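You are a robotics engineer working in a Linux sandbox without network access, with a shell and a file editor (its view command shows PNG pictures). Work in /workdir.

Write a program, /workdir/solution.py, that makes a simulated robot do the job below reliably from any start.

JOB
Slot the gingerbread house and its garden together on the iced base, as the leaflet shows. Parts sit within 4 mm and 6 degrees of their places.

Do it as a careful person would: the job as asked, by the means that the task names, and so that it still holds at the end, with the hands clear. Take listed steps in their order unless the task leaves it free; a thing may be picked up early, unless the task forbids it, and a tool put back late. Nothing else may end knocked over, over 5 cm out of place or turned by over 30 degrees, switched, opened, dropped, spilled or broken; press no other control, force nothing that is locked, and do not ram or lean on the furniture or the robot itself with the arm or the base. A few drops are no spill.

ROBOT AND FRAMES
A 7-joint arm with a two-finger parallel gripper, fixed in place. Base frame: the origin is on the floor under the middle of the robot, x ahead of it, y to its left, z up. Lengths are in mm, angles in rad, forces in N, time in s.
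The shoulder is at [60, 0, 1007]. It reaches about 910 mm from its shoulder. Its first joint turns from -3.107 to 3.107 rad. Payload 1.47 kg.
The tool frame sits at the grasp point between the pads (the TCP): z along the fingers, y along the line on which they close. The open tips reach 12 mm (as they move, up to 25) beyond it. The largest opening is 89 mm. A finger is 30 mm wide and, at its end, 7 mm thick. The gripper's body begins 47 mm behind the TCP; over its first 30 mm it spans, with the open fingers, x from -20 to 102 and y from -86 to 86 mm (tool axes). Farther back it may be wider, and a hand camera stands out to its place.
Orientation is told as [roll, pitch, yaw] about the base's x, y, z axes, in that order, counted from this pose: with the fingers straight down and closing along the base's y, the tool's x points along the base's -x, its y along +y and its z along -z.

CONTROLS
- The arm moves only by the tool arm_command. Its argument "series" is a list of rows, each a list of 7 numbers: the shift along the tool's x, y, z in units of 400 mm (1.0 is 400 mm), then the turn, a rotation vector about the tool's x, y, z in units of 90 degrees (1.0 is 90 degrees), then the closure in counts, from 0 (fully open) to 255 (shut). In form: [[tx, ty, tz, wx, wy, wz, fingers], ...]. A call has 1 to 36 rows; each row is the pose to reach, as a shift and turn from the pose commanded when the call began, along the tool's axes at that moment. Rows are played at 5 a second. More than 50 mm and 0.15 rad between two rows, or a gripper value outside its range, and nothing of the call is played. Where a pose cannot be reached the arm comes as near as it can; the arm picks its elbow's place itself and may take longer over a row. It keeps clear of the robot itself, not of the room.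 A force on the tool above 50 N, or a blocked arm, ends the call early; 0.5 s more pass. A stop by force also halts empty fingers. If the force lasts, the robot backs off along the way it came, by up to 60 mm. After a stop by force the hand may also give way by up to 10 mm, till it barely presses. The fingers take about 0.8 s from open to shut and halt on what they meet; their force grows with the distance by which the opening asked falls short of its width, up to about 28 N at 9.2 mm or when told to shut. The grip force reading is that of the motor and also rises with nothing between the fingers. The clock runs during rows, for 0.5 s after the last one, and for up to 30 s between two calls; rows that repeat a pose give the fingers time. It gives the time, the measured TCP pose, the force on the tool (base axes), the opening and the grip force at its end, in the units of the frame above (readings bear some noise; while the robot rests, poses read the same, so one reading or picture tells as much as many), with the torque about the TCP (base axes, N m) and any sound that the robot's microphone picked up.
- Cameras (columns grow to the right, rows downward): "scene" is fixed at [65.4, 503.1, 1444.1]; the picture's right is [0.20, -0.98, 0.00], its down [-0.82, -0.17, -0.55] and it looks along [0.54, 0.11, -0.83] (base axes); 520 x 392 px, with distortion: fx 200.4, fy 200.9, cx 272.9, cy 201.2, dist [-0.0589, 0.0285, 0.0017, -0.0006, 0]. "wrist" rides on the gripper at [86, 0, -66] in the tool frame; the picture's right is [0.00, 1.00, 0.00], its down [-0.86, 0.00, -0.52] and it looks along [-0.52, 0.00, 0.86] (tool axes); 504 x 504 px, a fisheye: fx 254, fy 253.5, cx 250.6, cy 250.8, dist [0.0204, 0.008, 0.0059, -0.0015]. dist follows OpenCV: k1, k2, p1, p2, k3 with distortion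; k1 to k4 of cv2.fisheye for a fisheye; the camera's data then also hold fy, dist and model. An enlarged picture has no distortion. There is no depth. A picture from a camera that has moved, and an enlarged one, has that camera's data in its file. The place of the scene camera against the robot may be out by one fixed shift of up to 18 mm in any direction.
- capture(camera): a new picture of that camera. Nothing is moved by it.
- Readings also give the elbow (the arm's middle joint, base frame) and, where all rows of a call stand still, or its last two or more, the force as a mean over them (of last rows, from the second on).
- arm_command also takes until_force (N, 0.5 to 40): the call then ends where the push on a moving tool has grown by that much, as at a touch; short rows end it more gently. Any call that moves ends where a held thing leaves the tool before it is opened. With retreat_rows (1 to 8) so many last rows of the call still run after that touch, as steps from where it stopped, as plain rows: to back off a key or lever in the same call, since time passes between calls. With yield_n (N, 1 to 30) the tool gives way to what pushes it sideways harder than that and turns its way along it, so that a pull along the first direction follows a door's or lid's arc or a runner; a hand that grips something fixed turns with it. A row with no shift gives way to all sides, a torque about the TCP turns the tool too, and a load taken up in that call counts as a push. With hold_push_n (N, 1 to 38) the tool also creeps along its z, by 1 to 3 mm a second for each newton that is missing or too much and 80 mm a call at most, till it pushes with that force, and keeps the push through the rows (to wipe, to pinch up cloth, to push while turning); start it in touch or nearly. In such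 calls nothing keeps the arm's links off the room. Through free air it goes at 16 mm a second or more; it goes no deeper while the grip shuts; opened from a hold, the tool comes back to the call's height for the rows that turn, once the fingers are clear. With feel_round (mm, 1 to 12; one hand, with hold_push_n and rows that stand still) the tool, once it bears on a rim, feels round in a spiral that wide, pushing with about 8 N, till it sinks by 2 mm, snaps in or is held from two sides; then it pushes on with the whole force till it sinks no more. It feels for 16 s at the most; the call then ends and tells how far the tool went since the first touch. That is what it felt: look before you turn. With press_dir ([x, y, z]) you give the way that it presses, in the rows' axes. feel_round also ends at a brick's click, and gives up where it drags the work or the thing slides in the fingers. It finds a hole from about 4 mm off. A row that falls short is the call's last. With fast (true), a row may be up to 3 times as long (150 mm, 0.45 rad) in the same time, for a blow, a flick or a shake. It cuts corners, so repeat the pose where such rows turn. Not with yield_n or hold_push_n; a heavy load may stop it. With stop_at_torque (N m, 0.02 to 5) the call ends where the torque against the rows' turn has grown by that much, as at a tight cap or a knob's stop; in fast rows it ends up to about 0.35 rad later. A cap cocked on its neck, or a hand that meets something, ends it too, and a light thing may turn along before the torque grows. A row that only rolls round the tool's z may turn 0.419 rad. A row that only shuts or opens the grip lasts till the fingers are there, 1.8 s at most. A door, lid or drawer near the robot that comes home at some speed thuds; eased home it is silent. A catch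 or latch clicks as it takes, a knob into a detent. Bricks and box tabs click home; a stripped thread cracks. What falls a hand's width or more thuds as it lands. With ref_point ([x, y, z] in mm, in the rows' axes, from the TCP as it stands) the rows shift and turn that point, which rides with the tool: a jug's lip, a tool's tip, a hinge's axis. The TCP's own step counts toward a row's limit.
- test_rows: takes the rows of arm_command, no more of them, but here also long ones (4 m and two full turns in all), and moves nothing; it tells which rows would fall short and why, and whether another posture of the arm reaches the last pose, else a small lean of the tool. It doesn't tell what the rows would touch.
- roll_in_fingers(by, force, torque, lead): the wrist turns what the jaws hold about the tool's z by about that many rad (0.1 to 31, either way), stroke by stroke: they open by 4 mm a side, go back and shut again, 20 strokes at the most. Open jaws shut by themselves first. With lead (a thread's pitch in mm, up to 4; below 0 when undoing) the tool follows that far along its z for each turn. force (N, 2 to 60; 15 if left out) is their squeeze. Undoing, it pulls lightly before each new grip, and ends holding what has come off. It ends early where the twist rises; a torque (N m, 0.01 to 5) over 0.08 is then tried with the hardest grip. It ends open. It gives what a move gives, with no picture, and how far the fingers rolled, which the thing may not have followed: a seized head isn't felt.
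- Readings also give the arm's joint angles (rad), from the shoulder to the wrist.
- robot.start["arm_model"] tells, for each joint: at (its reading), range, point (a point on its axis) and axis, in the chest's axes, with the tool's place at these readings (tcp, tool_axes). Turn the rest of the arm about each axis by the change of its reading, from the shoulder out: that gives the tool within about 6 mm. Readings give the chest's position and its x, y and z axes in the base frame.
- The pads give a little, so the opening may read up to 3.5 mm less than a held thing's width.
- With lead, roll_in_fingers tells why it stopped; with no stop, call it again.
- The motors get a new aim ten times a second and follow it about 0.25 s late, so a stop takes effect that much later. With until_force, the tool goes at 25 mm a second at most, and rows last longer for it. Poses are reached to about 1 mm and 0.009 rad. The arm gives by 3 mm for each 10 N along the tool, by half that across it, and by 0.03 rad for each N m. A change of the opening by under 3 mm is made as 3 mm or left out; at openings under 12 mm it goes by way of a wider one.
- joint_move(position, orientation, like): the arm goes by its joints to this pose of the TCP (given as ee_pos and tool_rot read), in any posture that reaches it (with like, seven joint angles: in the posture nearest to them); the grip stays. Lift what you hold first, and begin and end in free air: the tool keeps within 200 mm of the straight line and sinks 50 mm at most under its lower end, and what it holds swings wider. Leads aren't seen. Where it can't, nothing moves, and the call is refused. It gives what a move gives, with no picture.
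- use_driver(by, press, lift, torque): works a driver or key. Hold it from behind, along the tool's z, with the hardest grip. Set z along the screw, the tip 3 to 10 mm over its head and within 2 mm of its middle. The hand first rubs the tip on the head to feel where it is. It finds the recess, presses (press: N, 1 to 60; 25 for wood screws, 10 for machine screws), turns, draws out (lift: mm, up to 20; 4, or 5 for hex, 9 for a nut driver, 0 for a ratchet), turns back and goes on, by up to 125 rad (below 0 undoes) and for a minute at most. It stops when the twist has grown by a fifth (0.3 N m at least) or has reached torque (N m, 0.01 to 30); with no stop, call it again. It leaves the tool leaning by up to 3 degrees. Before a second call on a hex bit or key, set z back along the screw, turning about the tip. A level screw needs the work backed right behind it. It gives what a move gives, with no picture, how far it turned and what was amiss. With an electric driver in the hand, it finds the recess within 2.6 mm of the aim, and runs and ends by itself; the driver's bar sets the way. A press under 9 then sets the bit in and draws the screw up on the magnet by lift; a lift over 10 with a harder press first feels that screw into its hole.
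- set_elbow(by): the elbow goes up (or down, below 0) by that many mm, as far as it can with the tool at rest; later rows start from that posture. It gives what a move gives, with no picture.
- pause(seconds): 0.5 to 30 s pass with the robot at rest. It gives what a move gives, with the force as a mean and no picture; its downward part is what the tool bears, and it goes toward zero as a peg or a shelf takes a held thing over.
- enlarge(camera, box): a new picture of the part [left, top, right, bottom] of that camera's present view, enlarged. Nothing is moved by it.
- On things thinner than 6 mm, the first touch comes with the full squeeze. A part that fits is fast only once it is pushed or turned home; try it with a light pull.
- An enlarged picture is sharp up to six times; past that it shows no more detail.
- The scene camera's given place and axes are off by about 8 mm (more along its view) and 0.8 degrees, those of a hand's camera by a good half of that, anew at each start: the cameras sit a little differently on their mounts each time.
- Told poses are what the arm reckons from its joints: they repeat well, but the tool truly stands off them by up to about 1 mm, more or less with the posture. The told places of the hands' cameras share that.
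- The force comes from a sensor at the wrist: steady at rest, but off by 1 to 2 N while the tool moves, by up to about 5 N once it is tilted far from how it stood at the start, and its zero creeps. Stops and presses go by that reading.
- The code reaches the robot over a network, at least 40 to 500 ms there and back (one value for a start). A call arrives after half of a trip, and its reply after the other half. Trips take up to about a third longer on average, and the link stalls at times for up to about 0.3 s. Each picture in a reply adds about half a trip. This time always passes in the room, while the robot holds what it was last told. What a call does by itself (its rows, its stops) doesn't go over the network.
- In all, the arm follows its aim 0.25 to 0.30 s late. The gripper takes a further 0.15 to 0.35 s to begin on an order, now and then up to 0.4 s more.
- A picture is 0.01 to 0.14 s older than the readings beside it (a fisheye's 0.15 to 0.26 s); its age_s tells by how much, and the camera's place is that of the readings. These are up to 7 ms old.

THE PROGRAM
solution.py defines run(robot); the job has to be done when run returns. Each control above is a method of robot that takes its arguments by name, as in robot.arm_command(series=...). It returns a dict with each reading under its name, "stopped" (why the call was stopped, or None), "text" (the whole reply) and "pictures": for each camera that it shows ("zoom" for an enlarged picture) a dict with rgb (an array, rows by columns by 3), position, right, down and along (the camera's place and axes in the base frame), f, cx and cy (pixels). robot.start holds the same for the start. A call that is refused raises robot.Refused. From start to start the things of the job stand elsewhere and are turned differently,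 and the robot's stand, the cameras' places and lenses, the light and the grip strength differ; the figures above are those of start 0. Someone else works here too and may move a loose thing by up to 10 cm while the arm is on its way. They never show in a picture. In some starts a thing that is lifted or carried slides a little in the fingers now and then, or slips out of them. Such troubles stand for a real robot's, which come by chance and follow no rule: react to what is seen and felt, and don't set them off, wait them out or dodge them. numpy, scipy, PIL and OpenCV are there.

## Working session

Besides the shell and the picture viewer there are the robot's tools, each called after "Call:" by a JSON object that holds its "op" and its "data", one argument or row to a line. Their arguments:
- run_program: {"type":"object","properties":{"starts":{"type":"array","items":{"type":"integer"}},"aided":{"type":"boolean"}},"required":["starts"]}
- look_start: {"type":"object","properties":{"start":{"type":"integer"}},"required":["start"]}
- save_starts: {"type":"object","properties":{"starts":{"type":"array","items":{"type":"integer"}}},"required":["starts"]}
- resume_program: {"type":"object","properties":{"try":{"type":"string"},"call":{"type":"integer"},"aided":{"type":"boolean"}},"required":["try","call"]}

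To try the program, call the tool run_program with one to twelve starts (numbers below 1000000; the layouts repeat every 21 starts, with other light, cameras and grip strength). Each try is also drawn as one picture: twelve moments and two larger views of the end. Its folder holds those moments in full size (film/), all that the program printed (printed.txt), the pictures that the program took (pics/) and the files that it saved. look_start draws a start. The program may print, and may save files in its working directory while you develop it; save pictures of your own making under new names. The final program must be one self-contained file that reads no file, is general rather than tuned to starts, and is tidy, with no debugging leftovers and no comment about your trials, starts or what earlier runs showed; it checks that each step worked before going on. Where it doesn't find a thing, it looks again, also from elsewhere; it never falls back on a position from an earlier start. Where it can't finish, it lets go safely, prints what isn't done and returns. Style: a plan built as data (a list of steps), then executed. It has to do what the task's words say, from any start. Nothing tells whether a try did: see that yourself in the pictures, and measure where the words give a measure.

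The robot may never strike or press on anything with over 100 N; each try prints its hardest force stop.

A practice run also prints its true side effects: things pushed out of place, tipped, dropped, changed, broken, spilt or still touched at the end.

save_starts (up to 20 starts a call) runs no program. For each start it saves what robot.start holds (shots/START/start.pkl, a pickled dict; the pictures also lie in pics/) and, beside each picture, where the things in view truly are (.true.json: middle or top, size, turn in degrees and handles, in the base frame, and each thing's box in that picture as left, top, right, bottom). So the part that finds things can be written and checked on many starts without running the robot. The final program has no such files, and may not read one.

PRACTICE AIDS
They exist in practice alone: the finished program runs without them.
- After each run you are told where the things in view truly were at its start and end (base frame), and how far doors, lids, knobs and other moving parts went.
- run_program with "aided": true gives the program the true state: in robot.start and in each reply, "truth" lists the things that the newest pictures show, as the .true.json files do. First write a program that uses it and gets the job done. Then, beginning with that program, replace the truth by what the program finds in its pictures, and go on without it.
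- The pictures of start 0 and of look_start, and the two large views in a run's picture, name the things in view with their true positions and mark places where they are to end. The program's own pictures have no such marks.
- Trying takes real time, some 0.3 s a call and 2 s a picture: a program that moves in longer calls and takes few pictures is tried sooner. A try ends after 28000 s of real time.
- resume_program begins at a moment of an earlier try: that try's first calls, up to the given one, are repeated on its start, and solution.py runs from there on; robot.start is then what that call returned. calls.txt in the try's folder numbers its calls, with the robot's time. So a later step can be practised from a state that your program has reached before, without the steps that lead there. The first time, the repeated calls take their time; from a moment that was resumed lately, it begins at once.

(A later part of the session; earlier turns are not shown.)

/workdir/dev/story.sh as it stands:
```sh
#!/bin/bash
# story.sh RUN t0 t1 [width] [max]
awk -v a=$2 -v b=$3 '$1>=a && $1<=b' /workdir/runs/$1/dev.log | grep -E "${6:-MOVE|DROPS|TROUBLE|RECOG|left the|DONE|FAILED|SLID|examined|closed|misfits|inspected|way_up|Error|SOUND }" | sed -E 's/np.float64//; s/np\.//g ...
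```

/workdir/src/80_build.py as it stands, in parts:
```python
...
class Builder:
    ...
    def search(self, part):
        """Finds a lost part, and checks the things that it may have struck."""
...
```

```bash
cd /workdir && dev/story.sh 053_start160 2253 2520 150 60 "grip|measured|closed|held|PROBE|SOUNDED|felt|TROUBLE|examined|SHORT|route"; echo ....; dev/story.sh 053_start160 2960 3600 150 50 "grip|measured|closed|TROUBLE|examined|RECOG"
```

```text
2253.5 examined True [-0.8 0.8 -0.3 2. 0. 0. ] 
2253.5 grip None 3.6s
2253.5 grip (([ 0., 21., 46.]), ([ 0. , -0.9, 0.4]), 'lean 22 25 cost 24.6', 'w', (8.0), 'to', ([-34., -58., -9.])) 3.7s
2253.5 grip (([ 7., 0., 78.]), ([ 1. , 0. , -0.2]), 'lean 16 10 cost 6.9', 'w', (8.0), 'to', ([-34., -58., -9.])) 1.5s
2253.5 grip None 3.7s
2253.5 grip None 2.7s
2253.5 grip None 3.2s
2253.5 grip (([ 0., 22., 47.]), ([ 0. , -0.9, 0.5]), 'lean 26 30 cost 21.5', 'w', (8.0), 'to', ([-34., -58., -9.])) 2.4s
2253.5 grip None 2.2s
2253.5 grip None 2.5s
2253.5 grip None 3.4s
2253.5 grip None 2.9s
2253.5 grip None 3.7s
2253.5 grip None 3.7s
2253.5 grip None 3.7s
2285.0 route [ 0. -0. 0.] [0. 0. 0.] 0.1s
2289.6 measured True 
2292.4 measured True 
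2299.2 closed 7.9 F 22.2 joints [ 0.41 0.11 0.39 2.55 -1.25 0.33 1.46]
2302.9 held [ -1.5 -4.29 26.47 -0.07 -0.97 -29.82] IH [-4.8 0.4 -0. -0.9 -0.4 -0.3] w 7.9 
2306.5 held [ -0.26 -2.38 14.81 -2.1 -0.7 -29.58] IH [-5.7 -0. -0. -2. 1.4 -0. ] w 7.9 
2313.6 PROBE [0. 0.] at [ 0.43 -0.1 8.36 -0.01 -0.08 0.09] F [-0.44 0.39 3.4 ] end -0.0
2315.2 held [ -0.38 2.2 13.17 2.97 1.26 -30.6 ] IH [-5.3 0.4 -0. 0. -1.1 -0.6] w 7.9 
2325.4 PROBE [-0.2 0.3] at [-0.51 0.2 7.82 -0.16 0.16 -0.09] F [-0.47 0.2 4.1 ] end -0.0
2336.2 held [ 5.48 9.51 16.58 0.78 0.09 -29.66] IH [-3.3 0. -7.1 0.2 -1.9 -0.3] w 7.9 
2358.9 held [ 4.04 6.74 15.66 -2.1 0.37 -29.89] IH [-2.4 0.2 0.2 0.1 0.1 -0.2] w 7.9 
2375.0 SOUNDED True IH [-2.4 0.2 0.2 0.1 0.1 -0.2]
2376.4 held [ 2.98 4.98 16.64 1.78 -0.87 -29.78] IH [-4.9 0.1 0.2 0.1 -1.5 -0.1] w 7.9 
2384.7 PROBE [0. 0.] at [ 0.02 0.01 7.53 0.04 0.03 -0.1 ] F [-0.34 0.37 2.4 ] end 0.1
2386.3 held [ -0.92 -1.51 12.72 0.39 -0.25 -30.75] IH [-7.3 0. 0.2 0.1 -1.8 -0.8] w 7.9 
2395.9 PROBE [ 0. -0.7] at [ 0.37 -1.06 6.66 -0.08 -0.04 -0. ] F [-0.65 -0.18 4.2 ] end 0.0
2397.7 held [ -0.75 -1.59 13.3 0.61 -1.05 -29.87] IH [-8.6 0.1 0.2 -0.7 -2.4 -0.7] w 7.9 
2406.0 PROBE [0. 0.7] at [ 0.17 0.85 6.97 -0.13 0.06 -0.17] F [0.54 0.2 4.4 ] end -0.0
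2407.6 held [ 0.08 -1.64 12.96 -2.36 -0.64 -30.16] IH [-10.1 -0.3 0.2 -2. -0.4 -0.7] w 7.9 
2417.4 PROBE [-0.4 -0.4] at [-0.28 -0.63 6.25 -0.29 0.01 -0.29] F [-0.02 -0.61 2. ] end 0.1
2419.2 held [ -0.01 3.94 13.57 4.08 0.36 -30.33] IH [-8.9 0. 0.2 -0.8 -4.4 -0.7] w 7.9 
2427.3 held [ 7.54 12.48 16.05 -2.87 0.16 -29.15] IH [ 0.8 -0. -8.2 -1.6 -1.8 0.3] w 7.9 
2452.5 held [ 2.56 5.95 17.02 1.23 1.72 -30.73] IH [-1.4 -0.1 1.9 0.2 -2.5 -0.4] w 7.9 
2467.1 SOUNDED True IH [-1.4 -0.1 1.9 0.2 -2.5 -0.4]
2473.2 PROBE [-0.5 0.4] at [-0.67 0.36 7.43 0.24 0.01 -0.15] F [-0.18 -0.37 1.6 ] end -0.0
2493.7 SOUNDED False IH [-1.4 -0.1 1.9 0.2 -2.5 -0.4]
2495.1 held [ 2.34 3.78 16.82 -1.53 1.04 -31.37] IH [-4. 0.1 1.9 0.9 -1.2 -1.7] w 7.9 
2504.9 PROBE [0.6 0. ] at [ 0.5 -0.26 6.17 0.06 -0.19 -0.38] F [-0.49 0.1 2.7 ] end 0.0
2506.8 held [ 0.88 -1.36 13.2 0.88 -0.84 -29.2 ] IH [-5. -0. 1.9 0.5 -2.1 -0.6] w 7.9 
2515.1 PROBE [-0.2 1.2] at [-0.35 0.86 6.68 -0.09 0.23 -0.01] F [-0.18 0.14 1.7 ] end -0.1
2516.7 held [ 0.24 1.42 13.08 0.02 0.27 -30.37] IH [-4.9 0. 1.9 0.7 -2. -0.9] w 7.9 
....
3007.5 examined False [ -0.4 0.2 0. 1.4 5.4 -30. ] 
3007.5 TROUBLE the left candy cane isn't where it was put
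3028.4 examined False [ -0.4 0.2 0. 1.4 5.4 -30. ] 
3055.0 RECOGNISE (True_, True_) [363. 312. 767.] [370.8 310.8 763.9] [ 0.02 1. -0.01] 
3085.1 examined True [ 13.1 22. 12.7 87.4 -23.9 -23.8] 
3099.3 examined True [-0.4 0.4 0.2 0.4 0.3 -2. ] 
3107.7 examined True [ 0.7 -1.2 0.8 -7. 8. 16.5] 
3121.6 examined True [-0.3 -1.4 -0.4 4.6 0.3 0.1] 
3134.1 examined True [-0.6 0.3 0.1 7.8 0.9 -0.9] 
3134.1 grip None 0.0s
3134.1 grip None 0.0s
3134.1 grip None 0.0s
3134.1 grip None 0.1s
3134.1 grip None 0.1s
3134.1 grip None 0.1s
3134.1 grip None 0.1s
3134.1 grip None 0.1s
3134.1 grip None 0.1s
3134.1 grip None 0.1s
3134.1 grip None 0.1s
3134.1 grip None 0.1s
3134.1 grip (([ 0., 22., 18.]), ([ 0., 0., -1.]), 'lean 0 0 cost 10.6', 'w', (8.0), 'to', ([-263., -80., -1.])) 0.2s
3134.1 grip None 1.5s
3134.1 grip (([ 0., 22., 18.]), ([ 0., 0., -1.]), 'lean 0 0 cost 10.6', 'w', (8.0), 'to', ([-263., -80., -1.])) 0.2s
3134.1 grip None 1.8s
3134.1 grip (([ 0., 22., 18.]), ([ 0., 0., -1.]), 'lean 0 0 cost 10.6', 'w', (8.0), 'to', ([-263., -80., -1.])) 0.2s
3134.1 grip None 1.6s
3134.1 grip (([ 0., 22., 18.]), ([ 0., 0., -1.]), 'lean 0 0 cost 10.6', 'w', (8.0), 'to', ([-263., -80., -1.])) 0.2s
3134.1 grip (([ 0., 24., 48.]), ([ 0. , 0.8, -0.6]), 'lean 50 40 cost 24.4', 'w', (8.0), 'to', ([-34., -58., -9.])) 1.6s
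3134.1 grip (([ 0., 22., 18.]), ([ 0., 0., -1.]), 'lean 0 0 cost 10.6', 'w', (8.0), 'to', ([-263., -80., -1.])) 0.2s
3134.1 grip (([ 0., 22., 47.]), ([ 0. , 0.9, -0.5]), 'lean 60 30 cost 22.8', 'w', (8.0), 'to', ([-34., -58., -9.])) 1.6s
3134.1 grip (([ 0., 22., 18.]), ([ 0., 0., -1.]), 'lean 0 0 cost 10.6', 'w', (8.0), 'to', ([-263., -80., -1.])) 0.2s
3134.1 grip (([ 0., 24., 48.]), ([ 0. , 0.8, -0.6]), 'lean 50 40 cost 22.8', 'w', (8.0), 'to', ([-34., -58., -9.])) 1.6s
3134.1 grip (([ 0., 22., 18.]), ([ 0., 0., -1.]), 'lean 0 0 cost 10.6', 'w', (8.0), 'to', ([-263., -80., -1.])) 0.2s
3134.1 grip (([ 0., 22., 47.]), ([ 0. , 0.9, -0.5]), 'lean 60 30 cost 20.7', 'w', (8.0), 'to', ([-34., -58., -9.])) 1.4s
3134.1 grip (([ 0., 22., 22.]), ([ 0., 0., -1.]), 'lean 0 0 cost 12.9', 'w', (8.0), 'to', ([-263., -80., -1.])) 0.2s
3134.1 grip None 0.6s
3134.1 grip (([ 0., 22., 18.]), ([ 0., 0., -1.]), 'lean 0 0 cost 10.6', 'w', (8.0), 'to', ([244., -97., -1.])) 0.2s
3134.1 grip None 0.2s
3134.1 grip (([ 0., 22., 18.]), ([ 0., 0., -1.]), 'lean 0 0 cost 10.6', 'w', (8.0), 'to', ([244., -97., -1.])) 0.2s
3134.1 grip None 0.2s
3134.1 grip (([ 0., 22., 18.]), ([ 0., 0., -1.]), 'lean 0 0 cost 10.6', 'w', (8.0), 'to', ([244., -97., -1.])) 0.2s
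3134.1 grip None 0.5s
3134.1 grip (([ 0., 22., 18.]), ([ 0., 0., -1.]), 'lean 0 0 cost 10.6', 'w', (8.0), 'to', ([244., -97., -1.])) 0.2s
3134.1 grip None 1.4s
3134.1 grip (([ 0., 22., 18.]), ([ 0., 0., -1.]), 'lean 0 0 cost 10.6', 'w', (8.0), 'to', ([244., -97., -1.])) 0.2s
3134.1 grip None 1.3s
3134.1 grip (([ 0., 22., 18.]), ([ 0., 0., -1.]), 'lean 0 0 cost 10.6', 'w', (8.0), 'to', ([244., -97., -1.])) 0.2s
3134.1 grip None 1.4s
3134.1 grip (([ 0., 22., 18.]), ([ 0., 0., -1.]), 'lean 0 0 cost 10.6', 'w', (8.0), 'to', ([244., -97., -1.])) 0.2s
```

```bash
cd /workdir && python3 - <<'E'
import glob,re
for d in sorted(glob.glob('runs/0[45]*_start*/dev.log')):
    L=open(d).read().split('\n'); last=None; done={}; out=[]
    for l in L:
        if 'examined' in l: last=l
        m=re.match(r'\s*([\d.]+)\s+(DONE|inspected) (left|right) candy cane',l)
        if m and last:
            v=[float(x) for x in re.search(r'\[(.*?)\]',last).group(1).split()]
            if m[2]=='DONE': done[m[3]]=(float(m[1]),v[5])
            elif m[3] in done: out.append('%s %3.0fs %.1f>%.1f'%(m[3][0],float(m[1])-done[m[3]][0],done[m[3]][1],v[5]))
    if out: print(d[5:17].replace('_start',' '),' | '.join(out))
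E
grep -h "TRUE" runs/052_*/dev.log | grep examined | head -12; ls dev
```

```text
040 64/ l 337s -1.9>-1.1 | r 245s 2.5>4.0
040 65/ l 319s -1.1>-1.8 | r 268s 1.1>1.8
040 66/ l 303s -0.1>0.9 | r 260s 0.4>2.3
040 70/ l 337s -0.3>-1.2 | r 249s 0.2>1.9
040 71/ l 244s -0.3>-1.8 | r 206s 0.2>0.2
040 73/ r 300s -0.1>2.6
043 11/ l 306s 0.2>-1.5 | r 225s -0.1>0.9
043 12/ l 329s 0.2>0.2 | r 291s 1.0>1.0
043 13/ l 265s -0.1>-0.6 | r 231s -0.1>0.1
043 14/ l 316s 0.2>0.2 | r 274s 1.1>-0.2
043 15/ l 249s -1.5>-1.9 | r 223s 0.1>1.8
043 16/ l 328s 0.2>1.8 | r 288s -0.7>-2.2
043 17/ l 242s -0.4>-2.4 | r 205s 0.1>-0.1
043 18/ l 259s -0.0>-1.1 | r 222s -0.5>1.3
043 19/ l 256s -0.5>-1.2 | r 221s -0.2>1.2
043 20/ l 349s -0.7>-0.2 | r 243s 1.2>1.7
045 101 l 179s 0.0>-1.4 | l 337s 0.0>-0.4 | l 1154s 0.0>7.8
045 102 l 240s -0.1>-0.2 | r 207s 0.7>2.1
045 104 l 110s 1.6>1.4 | l 475s 1.6>6.0 | r 140s 0.5>0.9
045 111 l 240s -1.0>0.6 | r 210s 1.2>2.0
049 126 l 320s 0.2>-0.8 | r 275s 0.1>1.3
049 127 l 334s 0.4>-0.6 | r 286s 0.3>3.8
049 128 l 301s -0.7>-1.5 | r 252s 0.6>2.0
049 130 l 382s -1.2>-1.7 | r 335s 0.2>2.2
049 131 l 291s -0.1>-0.4 | r 249s -0.5>1.2
049 132 l 288s -1.9>-1.7 | r 247s -1.2>1.1
049 133 l 326s 0.3>-0.8 | r 288s 0.6>2.9
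049 135 l 474s -2.3>13.5 | r 438s -0.3>15.9
049 136 l 318s 0.0>-1.4 | r 274s -0.1>0.2
049 137 l 313s 0.3>2.7 | r 268s 0.6>2.6
050 134 l 275s 0.1>0.0 | r 232s 0.5>1.6
050 138 l 277s -0.3>-1.5 | r 245s 1.0>1.4
050 139 l 280s 0.8>-1.6 | r 226s -0.8>-0.4
050 141 l 244s -0.2>-0.7 | r 210s 0.0>1.4
050 142 l 245s -0.8>-2.1 | r 199s -0.0>2.0 | l 443s -0.8>-2.3 | r 398s -0.0>1.4
050 143 l 242s -1.2>-2.0 | r 206s 0.0>1.0
050 144 l 276s -0.3>-1.6 | r 240s 1.0>1.7
050 145 l 272s -0.4>0.5 | r 232s -0.1>0.4
050 146 l 292s 0.5>0.5 | r 257s -0.1>1.5
050 150 l 351s 0.1>-0.3 | r 312s 0.3>2.7
051 151 l 277s -1.6>-2.6 | r 235s -0.5>1.3
051 152 l 286s -0.5>-2.4 | r 245s 0.3>0.6
051 153 l 297s -0.6>1.1 | r 219s 0.2>1.9
051 154 l 260s -0.2>-2.0 | r 214s -0.4>-0.0
051 155 l 242s 0.8>-0.8 | r 196s 0.6>2.0
051 156 l 187s -1.5>-1.2 | r 153s 1.1>3.5
051 157 l 217s -0.6>-1.4 | r 182s -0.0>0.3
051 158 l 236s 0.5>-0.4 | r 184s 0.2>1.0
051 161 l 256s -0.7>-0.8 | r 218s 0.6>-0.6
051 164 l 207s -1.3>-2.0 | r 167s -0.7>-0.3
053 159 l 316s -1.4>-15.4 | r 280s 0.4>0.1
053 160 l 138s 0.2>0.3 | r 100s 0.1>-0.1 | l 572s 0.2>-16.5 | r 551s 0.1>16.2 | r 1435s 0.1>16.5
053 162 l 306s -1.3>-3.5 | r 244s 0.7>1.1
053 165 l 280s -0.3>-1.9 | r 235s -0.5>2.8
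053 166 l 222s 0.2>-0.8 | r 184s 0.5>0.7
053 167 l 242s -0.9>-0.6 | r 199s 0.7>0.7
053 168 l 231s -0.6>-0.6 | r 196s 0.8>1.8
053 169 l 226s -0.1>-1.0 | r 190s 0.4>2.2
053 170 l 201s -0.2>-0.8 | r 160s 1.0>1.9
053 171 l 224s 0.4>-0.6 | r 186s -0.2>0.5
 134.6   examined True [-0.6 -0.   0.5 -0.7  5.7 -0.4] TRUE [-1.6  0.1  0.9] yaw 0.5 tilt 6
 185.2   examined True [-0.3 -0.2  0.4  1.1  5.4 -2.1] TRUE [0.  0.5 1.1] yaw 2.1 tilt 6
 236.8   examined True [-0.4 -0.2  0.4 -0.4  5.5 -0.5] TRUE [-1.7  0.2  0.9] yaw 0.5 tilt 6
 285.5   examined True [-0.5 -0.1  0.5  0.3  5.4 -0.9] TRUE [ 0.2 -0.4  1.1] yaw 0.8 tilt 6
 335.9   examined True [-0.5 -0.2  0.4 -0.1  5.6 -0.6] TRUE [-1.7  0.5  1. ] yaw 0.5 tilt 6
 387.4   examined True [-0.4 -0.3  0.5 -0.5  5.5 -0.6] TRUE [ 0.2 -0.5  1. ] yaw 0.7 tilt 6
 438.5   examined True [-0.5  0.4  0.5  0.4  5.6 -0.5] TRUE [-1.6  0.2  0.9] yaw 0.5 tilt 6
 494.1   examined True [-0.5  0.5  0.5 -0.4  5.6 -0.8] TRUE [ 0.3 -0.2  1. ] yaw 0.8 tilt 6
 542.6   examined True [-0.5 -0.4  0.5 -0.2  5.7 -0.5] TRUE [-1.6 -0.2  0.9] yaw 0.3 tilt 6
 593.2   examined True [-0.4 -0.3  0.5 -0.3  5.5 -1.3] TRUE [0.1 0.  1. ] yaw 1.1 tilt 6
 643.6   examined True [-0.4 -0.4  0.5  0.1  5.6 -1.1] TRUE [-1.7  0.   0.9] yaw 1.0 tilt 6
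 692.7   examined True [-0.5  0.3  0.5 -0.1  5.6 -1.3] TRUE [ 0.3 -0.1  1. ] yaw 1.1 tilt 6
S.py
T.py
_state.py
b38.py
b39.py
b41.py
b44.py
b45.py
ba0.py
bias.py
chain.py
chains.py
check.py
drops.py
dropstats.py
ed.py
fits.py
hooks.py
kin.py
lay.py
lib0.py
log.sh
mem.py
mkresume.py
pics.py
probes.py
rec.py
sec.sh
story.sh
t1.py
t10.py
t11.py
t12.py
t13.py
t14.py
t15.py
t16.py
t17.py
t18.py
t19.py
t2.py
t20.py
t21.py
t22.py
t23.py
t24.py
t25.py
t3.py
t30.py
t31.py
t32.py
t33.py
t34.py
t4.py
t40.py
t42.py
t43.py
t44.py
t45.py
t46.py
t47.py
t48.py
t49.py
t5.py
t50.py
t51.py
t52.py
t53.py
t54.py
t55.py
t56.py
t57.py
t58.py
t59.py
t6.py
t60.py
t61.py
t62.py
t63.py
t64.py
t65.py
t66.py
t7.py
t70.py
t71.py
t72.py
t73.py
t8.py
t9.py
true_canes.pkl
unused.py
util.py
which.py
x1.py
x10.py
x11.py
x12.py
x13.py
x14.py
x15.py
x16.py
x2.py
x20.py
x21.py
x3.py
x4.py
x41.py
x5.py
x50.py
x6.py
x7.py
x8.py
x9.py
xh.py
```

```bash
cd /workdir && cat src/65_grips.py
```

```text
# ---------------------------------------------------------------------------------------------
# Choosing a grip
# ---------------------------------------------------------------------------------------------

# A transfer: the tool's pose on the part, the part's width there, and the place to which it is to go.
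Transfer = namedtuple("Transfer", "grip width place cost")

STANDOFF = 45.0
PAD = 15.0


def gap_for(width):
    """The opening with which the fingers pass a part of that width."""
    return int(min(89, width + 10))


def grip_costs(shape, poses, pinch):
    """How poorly the pads hold a shape from each of the tool's poses: infinite where they can't."""
    cell, width = 1.5 if pinch.skims else 3, pinch.width
    pads = np.array(list(product(np.arange(cell / 2 - PAD, PAD, cell), (-0.5, 0.5), -np.arange(1.2, 38, cell))))
    points = pads * (1, width, 1) + Z * fingertip(width)
    touched = carry_many(poses, points)
    gaps = shape.distance(touched)
    touch = (gaps < 1.0) * (1 if pinch.skims else ramp(-pads[:, 2], -1, 12))
    area = cell ** 2 * np.minimum(touch[:, pads[:, 1] < 0].sum(1), touch[:, pads[:, 1] > 0].sum(1))
    share = touch / (touch.sum(1, keepdims=True) + 1e-9)
    lever = np.abs((share * touched[..., 0]).sum(1) - shape.points[:, 0].mean())
    part = carry_many(np.linalg.inv(poses), shape.points[::8])
    unfit = (hand(gap_for(width))[1].distance(part).min(1) < 1) | (gaps.min(1) < -0.6) | (area < 4 * cell)
    if pinch.spare:
        unfit |= shape.distance(touched - pinch.spare * Z).min(1) < -0.6
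    return (2 * np.log(900 / np.clip(area, 1, 900)) + lever / 20 + np.abs(share @ points[:, 0]) / 15
            + 1.5 * ramp(-part[..., 0].mean(1), 0, 15) + np.where(unfit, np.inf, 0))


def approaches(shape, pinch):
    """The tool's poses, in the part's frame, that make the pinch."""
    point, axis, width = pinch[:3]
    if pinch.skims:
        frames = [pose(np.c_[np.cross(side * axis, down), side * axis, down], point + depth * down)
                  for side in (1, -1) for down in (Y, -Y) for depth in shape.high[1] + np.array([-0.5, 4.5])]
        leans = [shift(x) @ turn(Y, angle * DEG) @ shift(np.sign(angle) * PAD)
                 for angle in range(-65, 66, 5) if abs(angle) > 10 for x in (-2, 0, 2)]
        moves = leans + [shift(x) for x in (-10.5, -5, 0, 5, 10.5)]
    else:
        across = unit(np.cross(axis, -Z if abs(axis[2]) < 0.9 else X))
        frames = [pose(np.c_[side * across, side * axis, np.cross(across, axis)], point) for side in (1, -1)]
        bites = [(0, 12)] if width < 10 else list(product((-10, -5, 0, 5, 10), (2, 5, 8, 12, 16, 20)))
        moves = [turn(Y, angle * DEG) @ shift(-offset, 0, bite)
                 for angle in range(0, 360, 10) for offset, bite in bites]
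    return (np.array(frames)[:, None] @ np.array(moves) @ shift(z=-fingertip(width))).reshape(-1, 4, 4)


@lru_cache(maxsize=None)
def grips_of(kind):
    """Every way to hold a part: the tool's poses in its frame, the widths, the costs, and which are makeshift."""
    found = []
    for pinch in kind.pinches:
        poses = approaches(kind.shape, pinch)
        costs = pinch.cost + in_batches(lambda batch: grip_costs(kind.shape, batch, pinch), poses, 150)
        columns = poses, np.full(len(poses), float(pinch.width)), costs, np.full(len(poses), pinch.makeshift)
        found.append([column[costs < np.inf] for column in columns])
    return [np.concatenate(column) for column in zip(*found)]


def lean_of(poses):
    return np.arccos(np.clip(-poses[..., 2, 2], -1, 1))


def leaning(poses):
    """What it costs to lean the hand so. High over the table it may lean farther."""
    limit = np.interp(poses[..., 2, 3] - TABLE_HEIGHT, (40, 90), (66, 86)) * DEG
    return np.where(lean_of(poses) < limit, (lean_of(poses) / (32 * DEG)) ** 2, np.inf)


def crowding(room):
    """What it costs to pass things with so little room."""
    return np.where(room < 1.5, np.inf, 3 * ramp(-room, -6, -1.5) ** 2)


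def repeating(poses, vain):
    """What it costs to come with the fingers much as they came in vain before."""
    offsets = np.linalg.norm(poses[:, :3, 2:] - vain[:3, 2:], axis=1)
    return 8 * ramp(-offsets @ (40, 1), -30, -8)


def stubbing(poses, width, bodies, least):
    """Infinite where a fingertip would have less than that room as it closes on that width."""
    corners = np.array(list(product((-PAD, 0, PAD), (-1, 1), (0, -10))))
    tips = carry_many(poses, np.concatenate([corners * (1, opening / 2 + 4, 1) + Z * fingertip(opening)
                                             for opening in (width, gap_for(width))]))
    middle, stubbed = tips.mean((0, 1)), np.zeros(len(poses), bool)
    for body in bodies:
        if body.shape.distance(carry(inverse(body.pose), [middle]), 200)[0] < 200:
            stubbed |= body.shape.distance(carry(inverse(body.pose), tips), 2).min(1) < least
    return np.where(stubbed, np.inf, 0)


def choose_transfer(kinematics, part, places, scenery, limit):
    """The best grip, under a limit of cost, that takes the part from where it is to one of the places, or None.

    At a part that lies loose the fingertips may all but touch the ground.
    """
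    grips, widths, own_costs, poor = grips_of(part.kind)
    others, alone = [body for body in scenery if body is not part], [Body("", part.shape, np.eye(4))]
    best = Transfer(None, None, None, limit)
    for place, width in product(places, np.unique(widths)):
        fingers = hand(gap_for(width))[1]
        ends, loose = (part.pose, place.goal()), (part.parent is None, place.parent is None)
        raised = (shift(z=25) @ part.pose, place.goal(level=place.entry + 10))
        eased = [shift(z=3 * lies) @ T for T, lies in zip(ends, loose)]
        quick = [lambda g: sum(leaning(T @ g) for T in ends),
                 lambda g: sum(kinematics.strain(np.array([T @ g, U @ g, T @ g @ shift(z=-STANDOFF)])).max(0)
                               for T, U in zip(ends, raised))]
        quick += [lambda g, T=T: repeating(part.pose @ g, T) for T in part.vain_grips]
        quick += [lambda g, T=T, lies=lies: stubbing(T @ g, width, others, 0 if lies else 1.5)
                  for T, lies in zip(ends, loose)]
        thorough = [lambda g: crowding(3 * clearance(fingers, g, alone, 2))]
        thorough += [lambda g, T=T: crowding(clearance(fingers, T @ g, others, 6)) for T in eased]
        thorough += [lambda g, T=T: kinematics.postures(T @ g)[1] - kinematics.strain(T @ g) for T in ends]
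        thorough += [lambda g, T=T: np.where(kinematics.postures(T @ g @ shift(z=-STANDOFF))[1] < np.inf, 0, np.inf)
                     for T in ends]
        thorough += [lambda g, T=T, back=back: crowding(2 * clearance(fingers, T @ g @ shift(z=-back), others, 3))
                     for T in ends for back in (STANDOFF / 2, STANDOFF)]
        costs = np.where(poor & (place.parent is not None), np.inf, own_costs)

        def sift(rest, checks):
            for check in checks:
                if len(rest):
                    costs[rest] += in_batches(check, grips[rest], 4000)
                    rest = rest[costs[rest] < best.cost]
            return rest[np.argsort(costs[rest])]

        hopeful = sift(np.flatnonzero((widths == width) & (costs < best.cost)), quick)[:4000]
        for batch in np.array_split(hopeful, len(hopeful) // 25 + 1):
            for k in sift(batch[costs[batch] < best.cost], thorough)[:1]:
                best = Transfer(grips[k], width, place, costs[k])
    return best if best.place else None


# A slide: the tool's pose on the part, the fingers' opening, the move, and whether the fingers press on top.
Slide = namedtuple("Slide", "grip opening move presses")


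def fingertips_at(points, yaws, opening):
    """The tool's poses, upright or leaning, with the fingers' lowest edge at each of the points."""
    return np.array([shift(*point) @ tool_turn(yaw) @ turn(Y, lean * DEG)
                     @ shift(np.sign(lean) * PAD, 0, -fingertip(opening))
                     for point, yaw, lean in product(points, yaws, (0, 20, -20, 40, -40))])


def pushes_on(part, move):
    """The slides with the fingertips behind a part: just over the ground, or higher up behind one that is tilted."""
    points, ahead, opening = carry(part.pose, part.shape.points), unit(move), 4
    aside, starts = np.cross(Z, ahead), []
    along, across = np.array([ahead, aside]) @ (points - part.middle).T
    for height in np.arange(points[:, 2].min() + 1.8, points[:, 2].max() - 3, 5)[:5]:
        met = (points[:, 2] > height + 2) & (np.abs(across) < 2 * PAD)
        if met.any():
            tail = np.r_[part.middle[:2], height] + along[met].min() * ahead + across[met].mean() * aside
            starts += [tail - gap * ahead for gap in range(0, 37, 4)]
    poses = fingertips_at(starts, bearing(ahead) + np.arange(4) * 90 * DEG, opening)
    gaps, later, above = (clearance(hand(opening)[1], T, [part], 8)
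                          for T in (poses, shift(*9 * ahead) @ poses, poses @ shift(z=-12)))
    fit = (gaps > 2.5) & (gaps < 7) & (later < 0) & (above > 2)
    return [Slide(inverse(part.pose) @ T, opening, move + gap * ahead, False) for T, gap in zip(poses[fit], gaps[fit])]


def presses_on(part, move):
    """The slides with the fingertips on top of a part. On a flat face they stand apart."""
    points, ring = carry(part.pose, part.shape.points), np.c_[circle(12, count=6), np.zeros(6)]
    top = points[:, 2].max()
    spots = [part.middle + part.pose[:3, :3] @ (x, 0, z) for x, z in product((-30, -15, 0, 15, 30), repeat=2)]
    spots = [point for point in spots if part.level_side() is not None
             and part.shape.distance(carry(inverse(part.pose), point + ring)).max() < 0]
    opening = 16 if spots else 4
    spots = spots or [min(points[points[:, 2] > top - 1], key=lambda point: np.linalg.norm(point - part.middle))]
    poses = fingertips_at([(x, y, top) for x, y, _ in spots], np.arange(0, 360, 15) * DEG, opening)
    return [Slide(grip, opening, move, True) for grip in inverse(part.pose) @ poses]


class Planner:
    """Chooses where a part goes next: to its place or, where no grip suits both ends, somewhere on the way."""

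    EASY, AWKWARD = 3.0, 30.0

    def __init__(self, scene):
        self.scene, self.base, self.kinematics = scene, scene.base, scene.mover.kinematics

    def best(self, part, places, limit=np.inf):
        return choose_transfer(self.kinematics, part, places, self.scene.bodies, limit)

    def best_from(self, place, part, places, limit=np.inf):
        """The best transfer once the part has been set at another place."""
        before = part.local, part.parent
        part.set_at(place)
        transfer = self.best(part, places, limit)
        part.local, part.parent = before
        return transfer

    def is_free(self, part, place):
        others = [other for other in self.scene.parts if other is not part and other in self.scene.bodies]
        return clearance(part.shape, place.goal(), others, 4)[0] > 3 and not part.was_stuck_at(place)

    def own_places(self, part, turns=None):
        step, kind = part.step, part.kind
        return [Place(self.base.pose @ step.place @ T, self.base, step.entry, kind.window)
                for T in turns or kind.symmetries]

    def spare_places(self, part):
        """Where the part can stand to be gripped anew: turned round in its own hole, propped up, or in a spare slot."""
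        if part.kind in (SNOWMEN, CANES):
            angles = sorted([*range(-150, 0, 30), *range(30, 181, 30)], key=abs)
            places = self.own_places(part, [turn(Z, angle * DEG) for angle in angles])
        elif part.kind is GABLES:
            places = [Place(self.base.pose @ foot, None, 0, stance=stance @ T)
                      for (foot, stance), T in product(PROPS, EITHER_WAY)]
        else:
            places = [Place(self.base.pose @ slot @ T, self.base, DEPTH, (4, 0.5), stood(part.shape, stance))
                      for slot, T, stance in product(SPARE_SLOTS, EITHER_WAY, part.kind.stances)]
        return [place for place in places if self.is_free(part, place)]

    def onward(self, part):
        """The transfer to the part's place, or the one to a spare place if the two legs cost less."""
        own = self.own_places(part)
        best = self.best(part, own)
        least = best.cost if best else np.inf
        if not best:
            part.dead_ends.append(part.pose)
        for k, place in enumerate(self.spare_places(part) if part.parent in (None, self.base) else []):
            first = self.best(part, [place], least - self.EASY)
            if first:
                second = self.best_from(place, part, own, least - first.cost)
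                total = first.cost + (second.cost if second else self.AWKWARD + k)
                if total < least:
                    best, least = first, total
        return best

    def clearings(self, part):
        """Points on the boards with room for the part, the roomiest first."""
        others = [body for body in self.scene.bodies if body is not part and isinstance(body, Part)]
        points = np.concatenate([carry(board.pose, [
            (x, y, 0) for x, y in product(*np.linspace(board.shape.low + 40, board.shape.high - 40, 9).T[:2])])
            for board in self.scene.boards.values()])
        room = np.min([body.shape.distance(carry(inverse(body.pose), points + 5 * Z), 20)
                       + ramp(np.linalg.norm(points - body.middle, axis=1) - body.shape.radius, 0, 100) * 100
                       for body in others], 0)
        score = room - 0.1 * np.linalg.norm(points - part.middle, axis=1) - 0.3 * np.abs(
            np.linalg.norm(points[:, :2] - self.kinematics.points[1, :2], axis=1) - 480)
        chosen = []
        for point in points[np.argsort(-score)]:
            if all(np.linalg.norm(point - other) > 70 for other in chosen):
                chosen.append(point)
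        return chosen[:6]

    def aside(self, part):
        """A transfer that lays the part down somewhere clear, from where it can best go on.

        The longer the search lasts, the less is asked.
        """
        rests = sorted(part.kind.rests, key=lambda rest: -rest[2, :3] @ part.pose[2, :3])
        onward, best, least = self.own_places(part) + self.spare_places(part), None, np.inf
        angles = (0, 30, -30, 60, -60, 90, -90, 180)
        for k, (rest, point, angle) in enumerate(product(rests[:6], self.clearings(part), angles)):
            yaw = bearing(-self.kinematics.outward(point)) - bearing(rest[:3, 0 if part.kind is WALLS else 2])
            place = Place(spot(*point, yaw + angle * DEG), None, 0, stance=stood(part.shape, rest))
            if self.is_free(part, place) and (first := self.best(part, [place])):
                second = self.best_from(place, part, onward, least)
                best, least = (first, second.cost) if second else (best or first, least)
            if least < 14 + k / 10:
                break
        return best

    def can_be_taken(self, part, T):
        return self.best_from(Place(T, None, 0), part, [Place(T, None, 0)]) is not None

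    def slide(self, part):
        """How to slide a loose part to where it can be gripped; or None. To push it is surer than to draw it."""
        if part.parent:
            return None
        boards, floor = self.scene.boards.values(), carry(part.pose, part.shape.points)[:, 2].min()
        things = [body for body in self.scene.bodies if body is not part and around(body, 0)[:, 2].max() > floor + 3]
        moves = np.concatenate([circle(radius, count=32) for radius in (12, 24, 40, 65, 100, 140)])
        goals = np.array([shift(*move) @ part.pose for move in moves])
        middles = carry_many(goals, part.shape.centre[None])[:, 0]
        under = (middles * (1, 1, 0) + (floor - 2) * Z)[:, None] + np.c_[circle(15, count=6), np.zeros(6)]
        borne = np.any([body.shape.distance(carry(inverse(body.pose), under), 9).max(1) < 4.5
                        for body in [self.scene.table, *boards]], 0)
        astray = np.min([board.shape.distance(carry(inverse(board.pose), middles), 300) for board in boards], 0)
        reach = np.linalg.norm(middles[:, :2] - self.kinematics.points[1, :2], axis=1)
        costs = (np.linalg.norm(moves, axis=1) / 10 + astray / 8 + 30 * ramp(reach, 620, 820)
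                 - clearance(part.shape, goals, things, 20) + np.where(borne, 0, np.inf))[:, None]
        costs = costs + (0, 20 if part.level_side() is None else 8)
        for vain in part.vain_slides:
            costs += 20 * ramp(unit(moves) @ unit(vain.move[:2]), 0.7, 1)[:, None] + (0, 20 * vain.presses)
        room, found = min(clearance(part.shape, part.pose, things, 1)[0], 1) - 0.8, []
        for k, presses in (divmod(k, 2) for k in np.argsort(costs, None)[:np.isfinite(costs).sum()]):
            way, move = np.array(steps_through([part.pose, goals[k]], 8, 0.1)), np.r_[moves[k], 0]
            if clearance(part.shape, way, things, 1).min() > room:
                slides = presses_on(part, move) if presses else pushes_on(part, move)
                if slide := self.handiest(part, slides):
                    found.append(slide)
                    if self.can_be_taken(part, goals[k]):
                        return slide
                    if len(found) == 30:
                        break
        return found[0] if found else None

    def handiest(self, part, slides):
        """The handiest of these slides that leaves room for the hand all the way, or None."""
        if not slides:
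            return None
        poses, move = part.pose @ [slide.grip for slide in slides], slides[0].move
        costs = leaning(poses) + np.linalg.norm(poses[:, :2, 3] - part.middle[:2], axis=1) / 30 + poses[:, 2, 3] / 5
        costs += self.kinematics.strain(np.array([shift(z=25) @ poses, shift(*move) @ poses])).max(0)
        others = [body for body in self.scene.bodies if body is not part]
        parts = [body for body in others if isinstance(body, Part)]
        sunk = shift(z=-np.ptp(carry(part.pose, part.shape.points)[:, 2]) * slides[0].presses)
        for k in np.argsort(costs)[:min(200, np.isfinite(costs).sum())]:
            ends = [poses[k] @ shift(z=-STANDOFF), poses[k], shift(*move) @ poses[k]]
            path = shift(z=2.5) @ np.array(steps_through(ends, 8, 0.1))
            fingers = hand(slides[k].opening)[1]
            if (all(clearance(fingers, T, others, 4)[0] > 3.5 for T in path[::-1])
                    and clearance(fingers, sunk @ path, parts, 4).min() > 3.5
                    and self.kinematics.postures(ends)[1].max() < 6):
                return slides[k]
        return None
```

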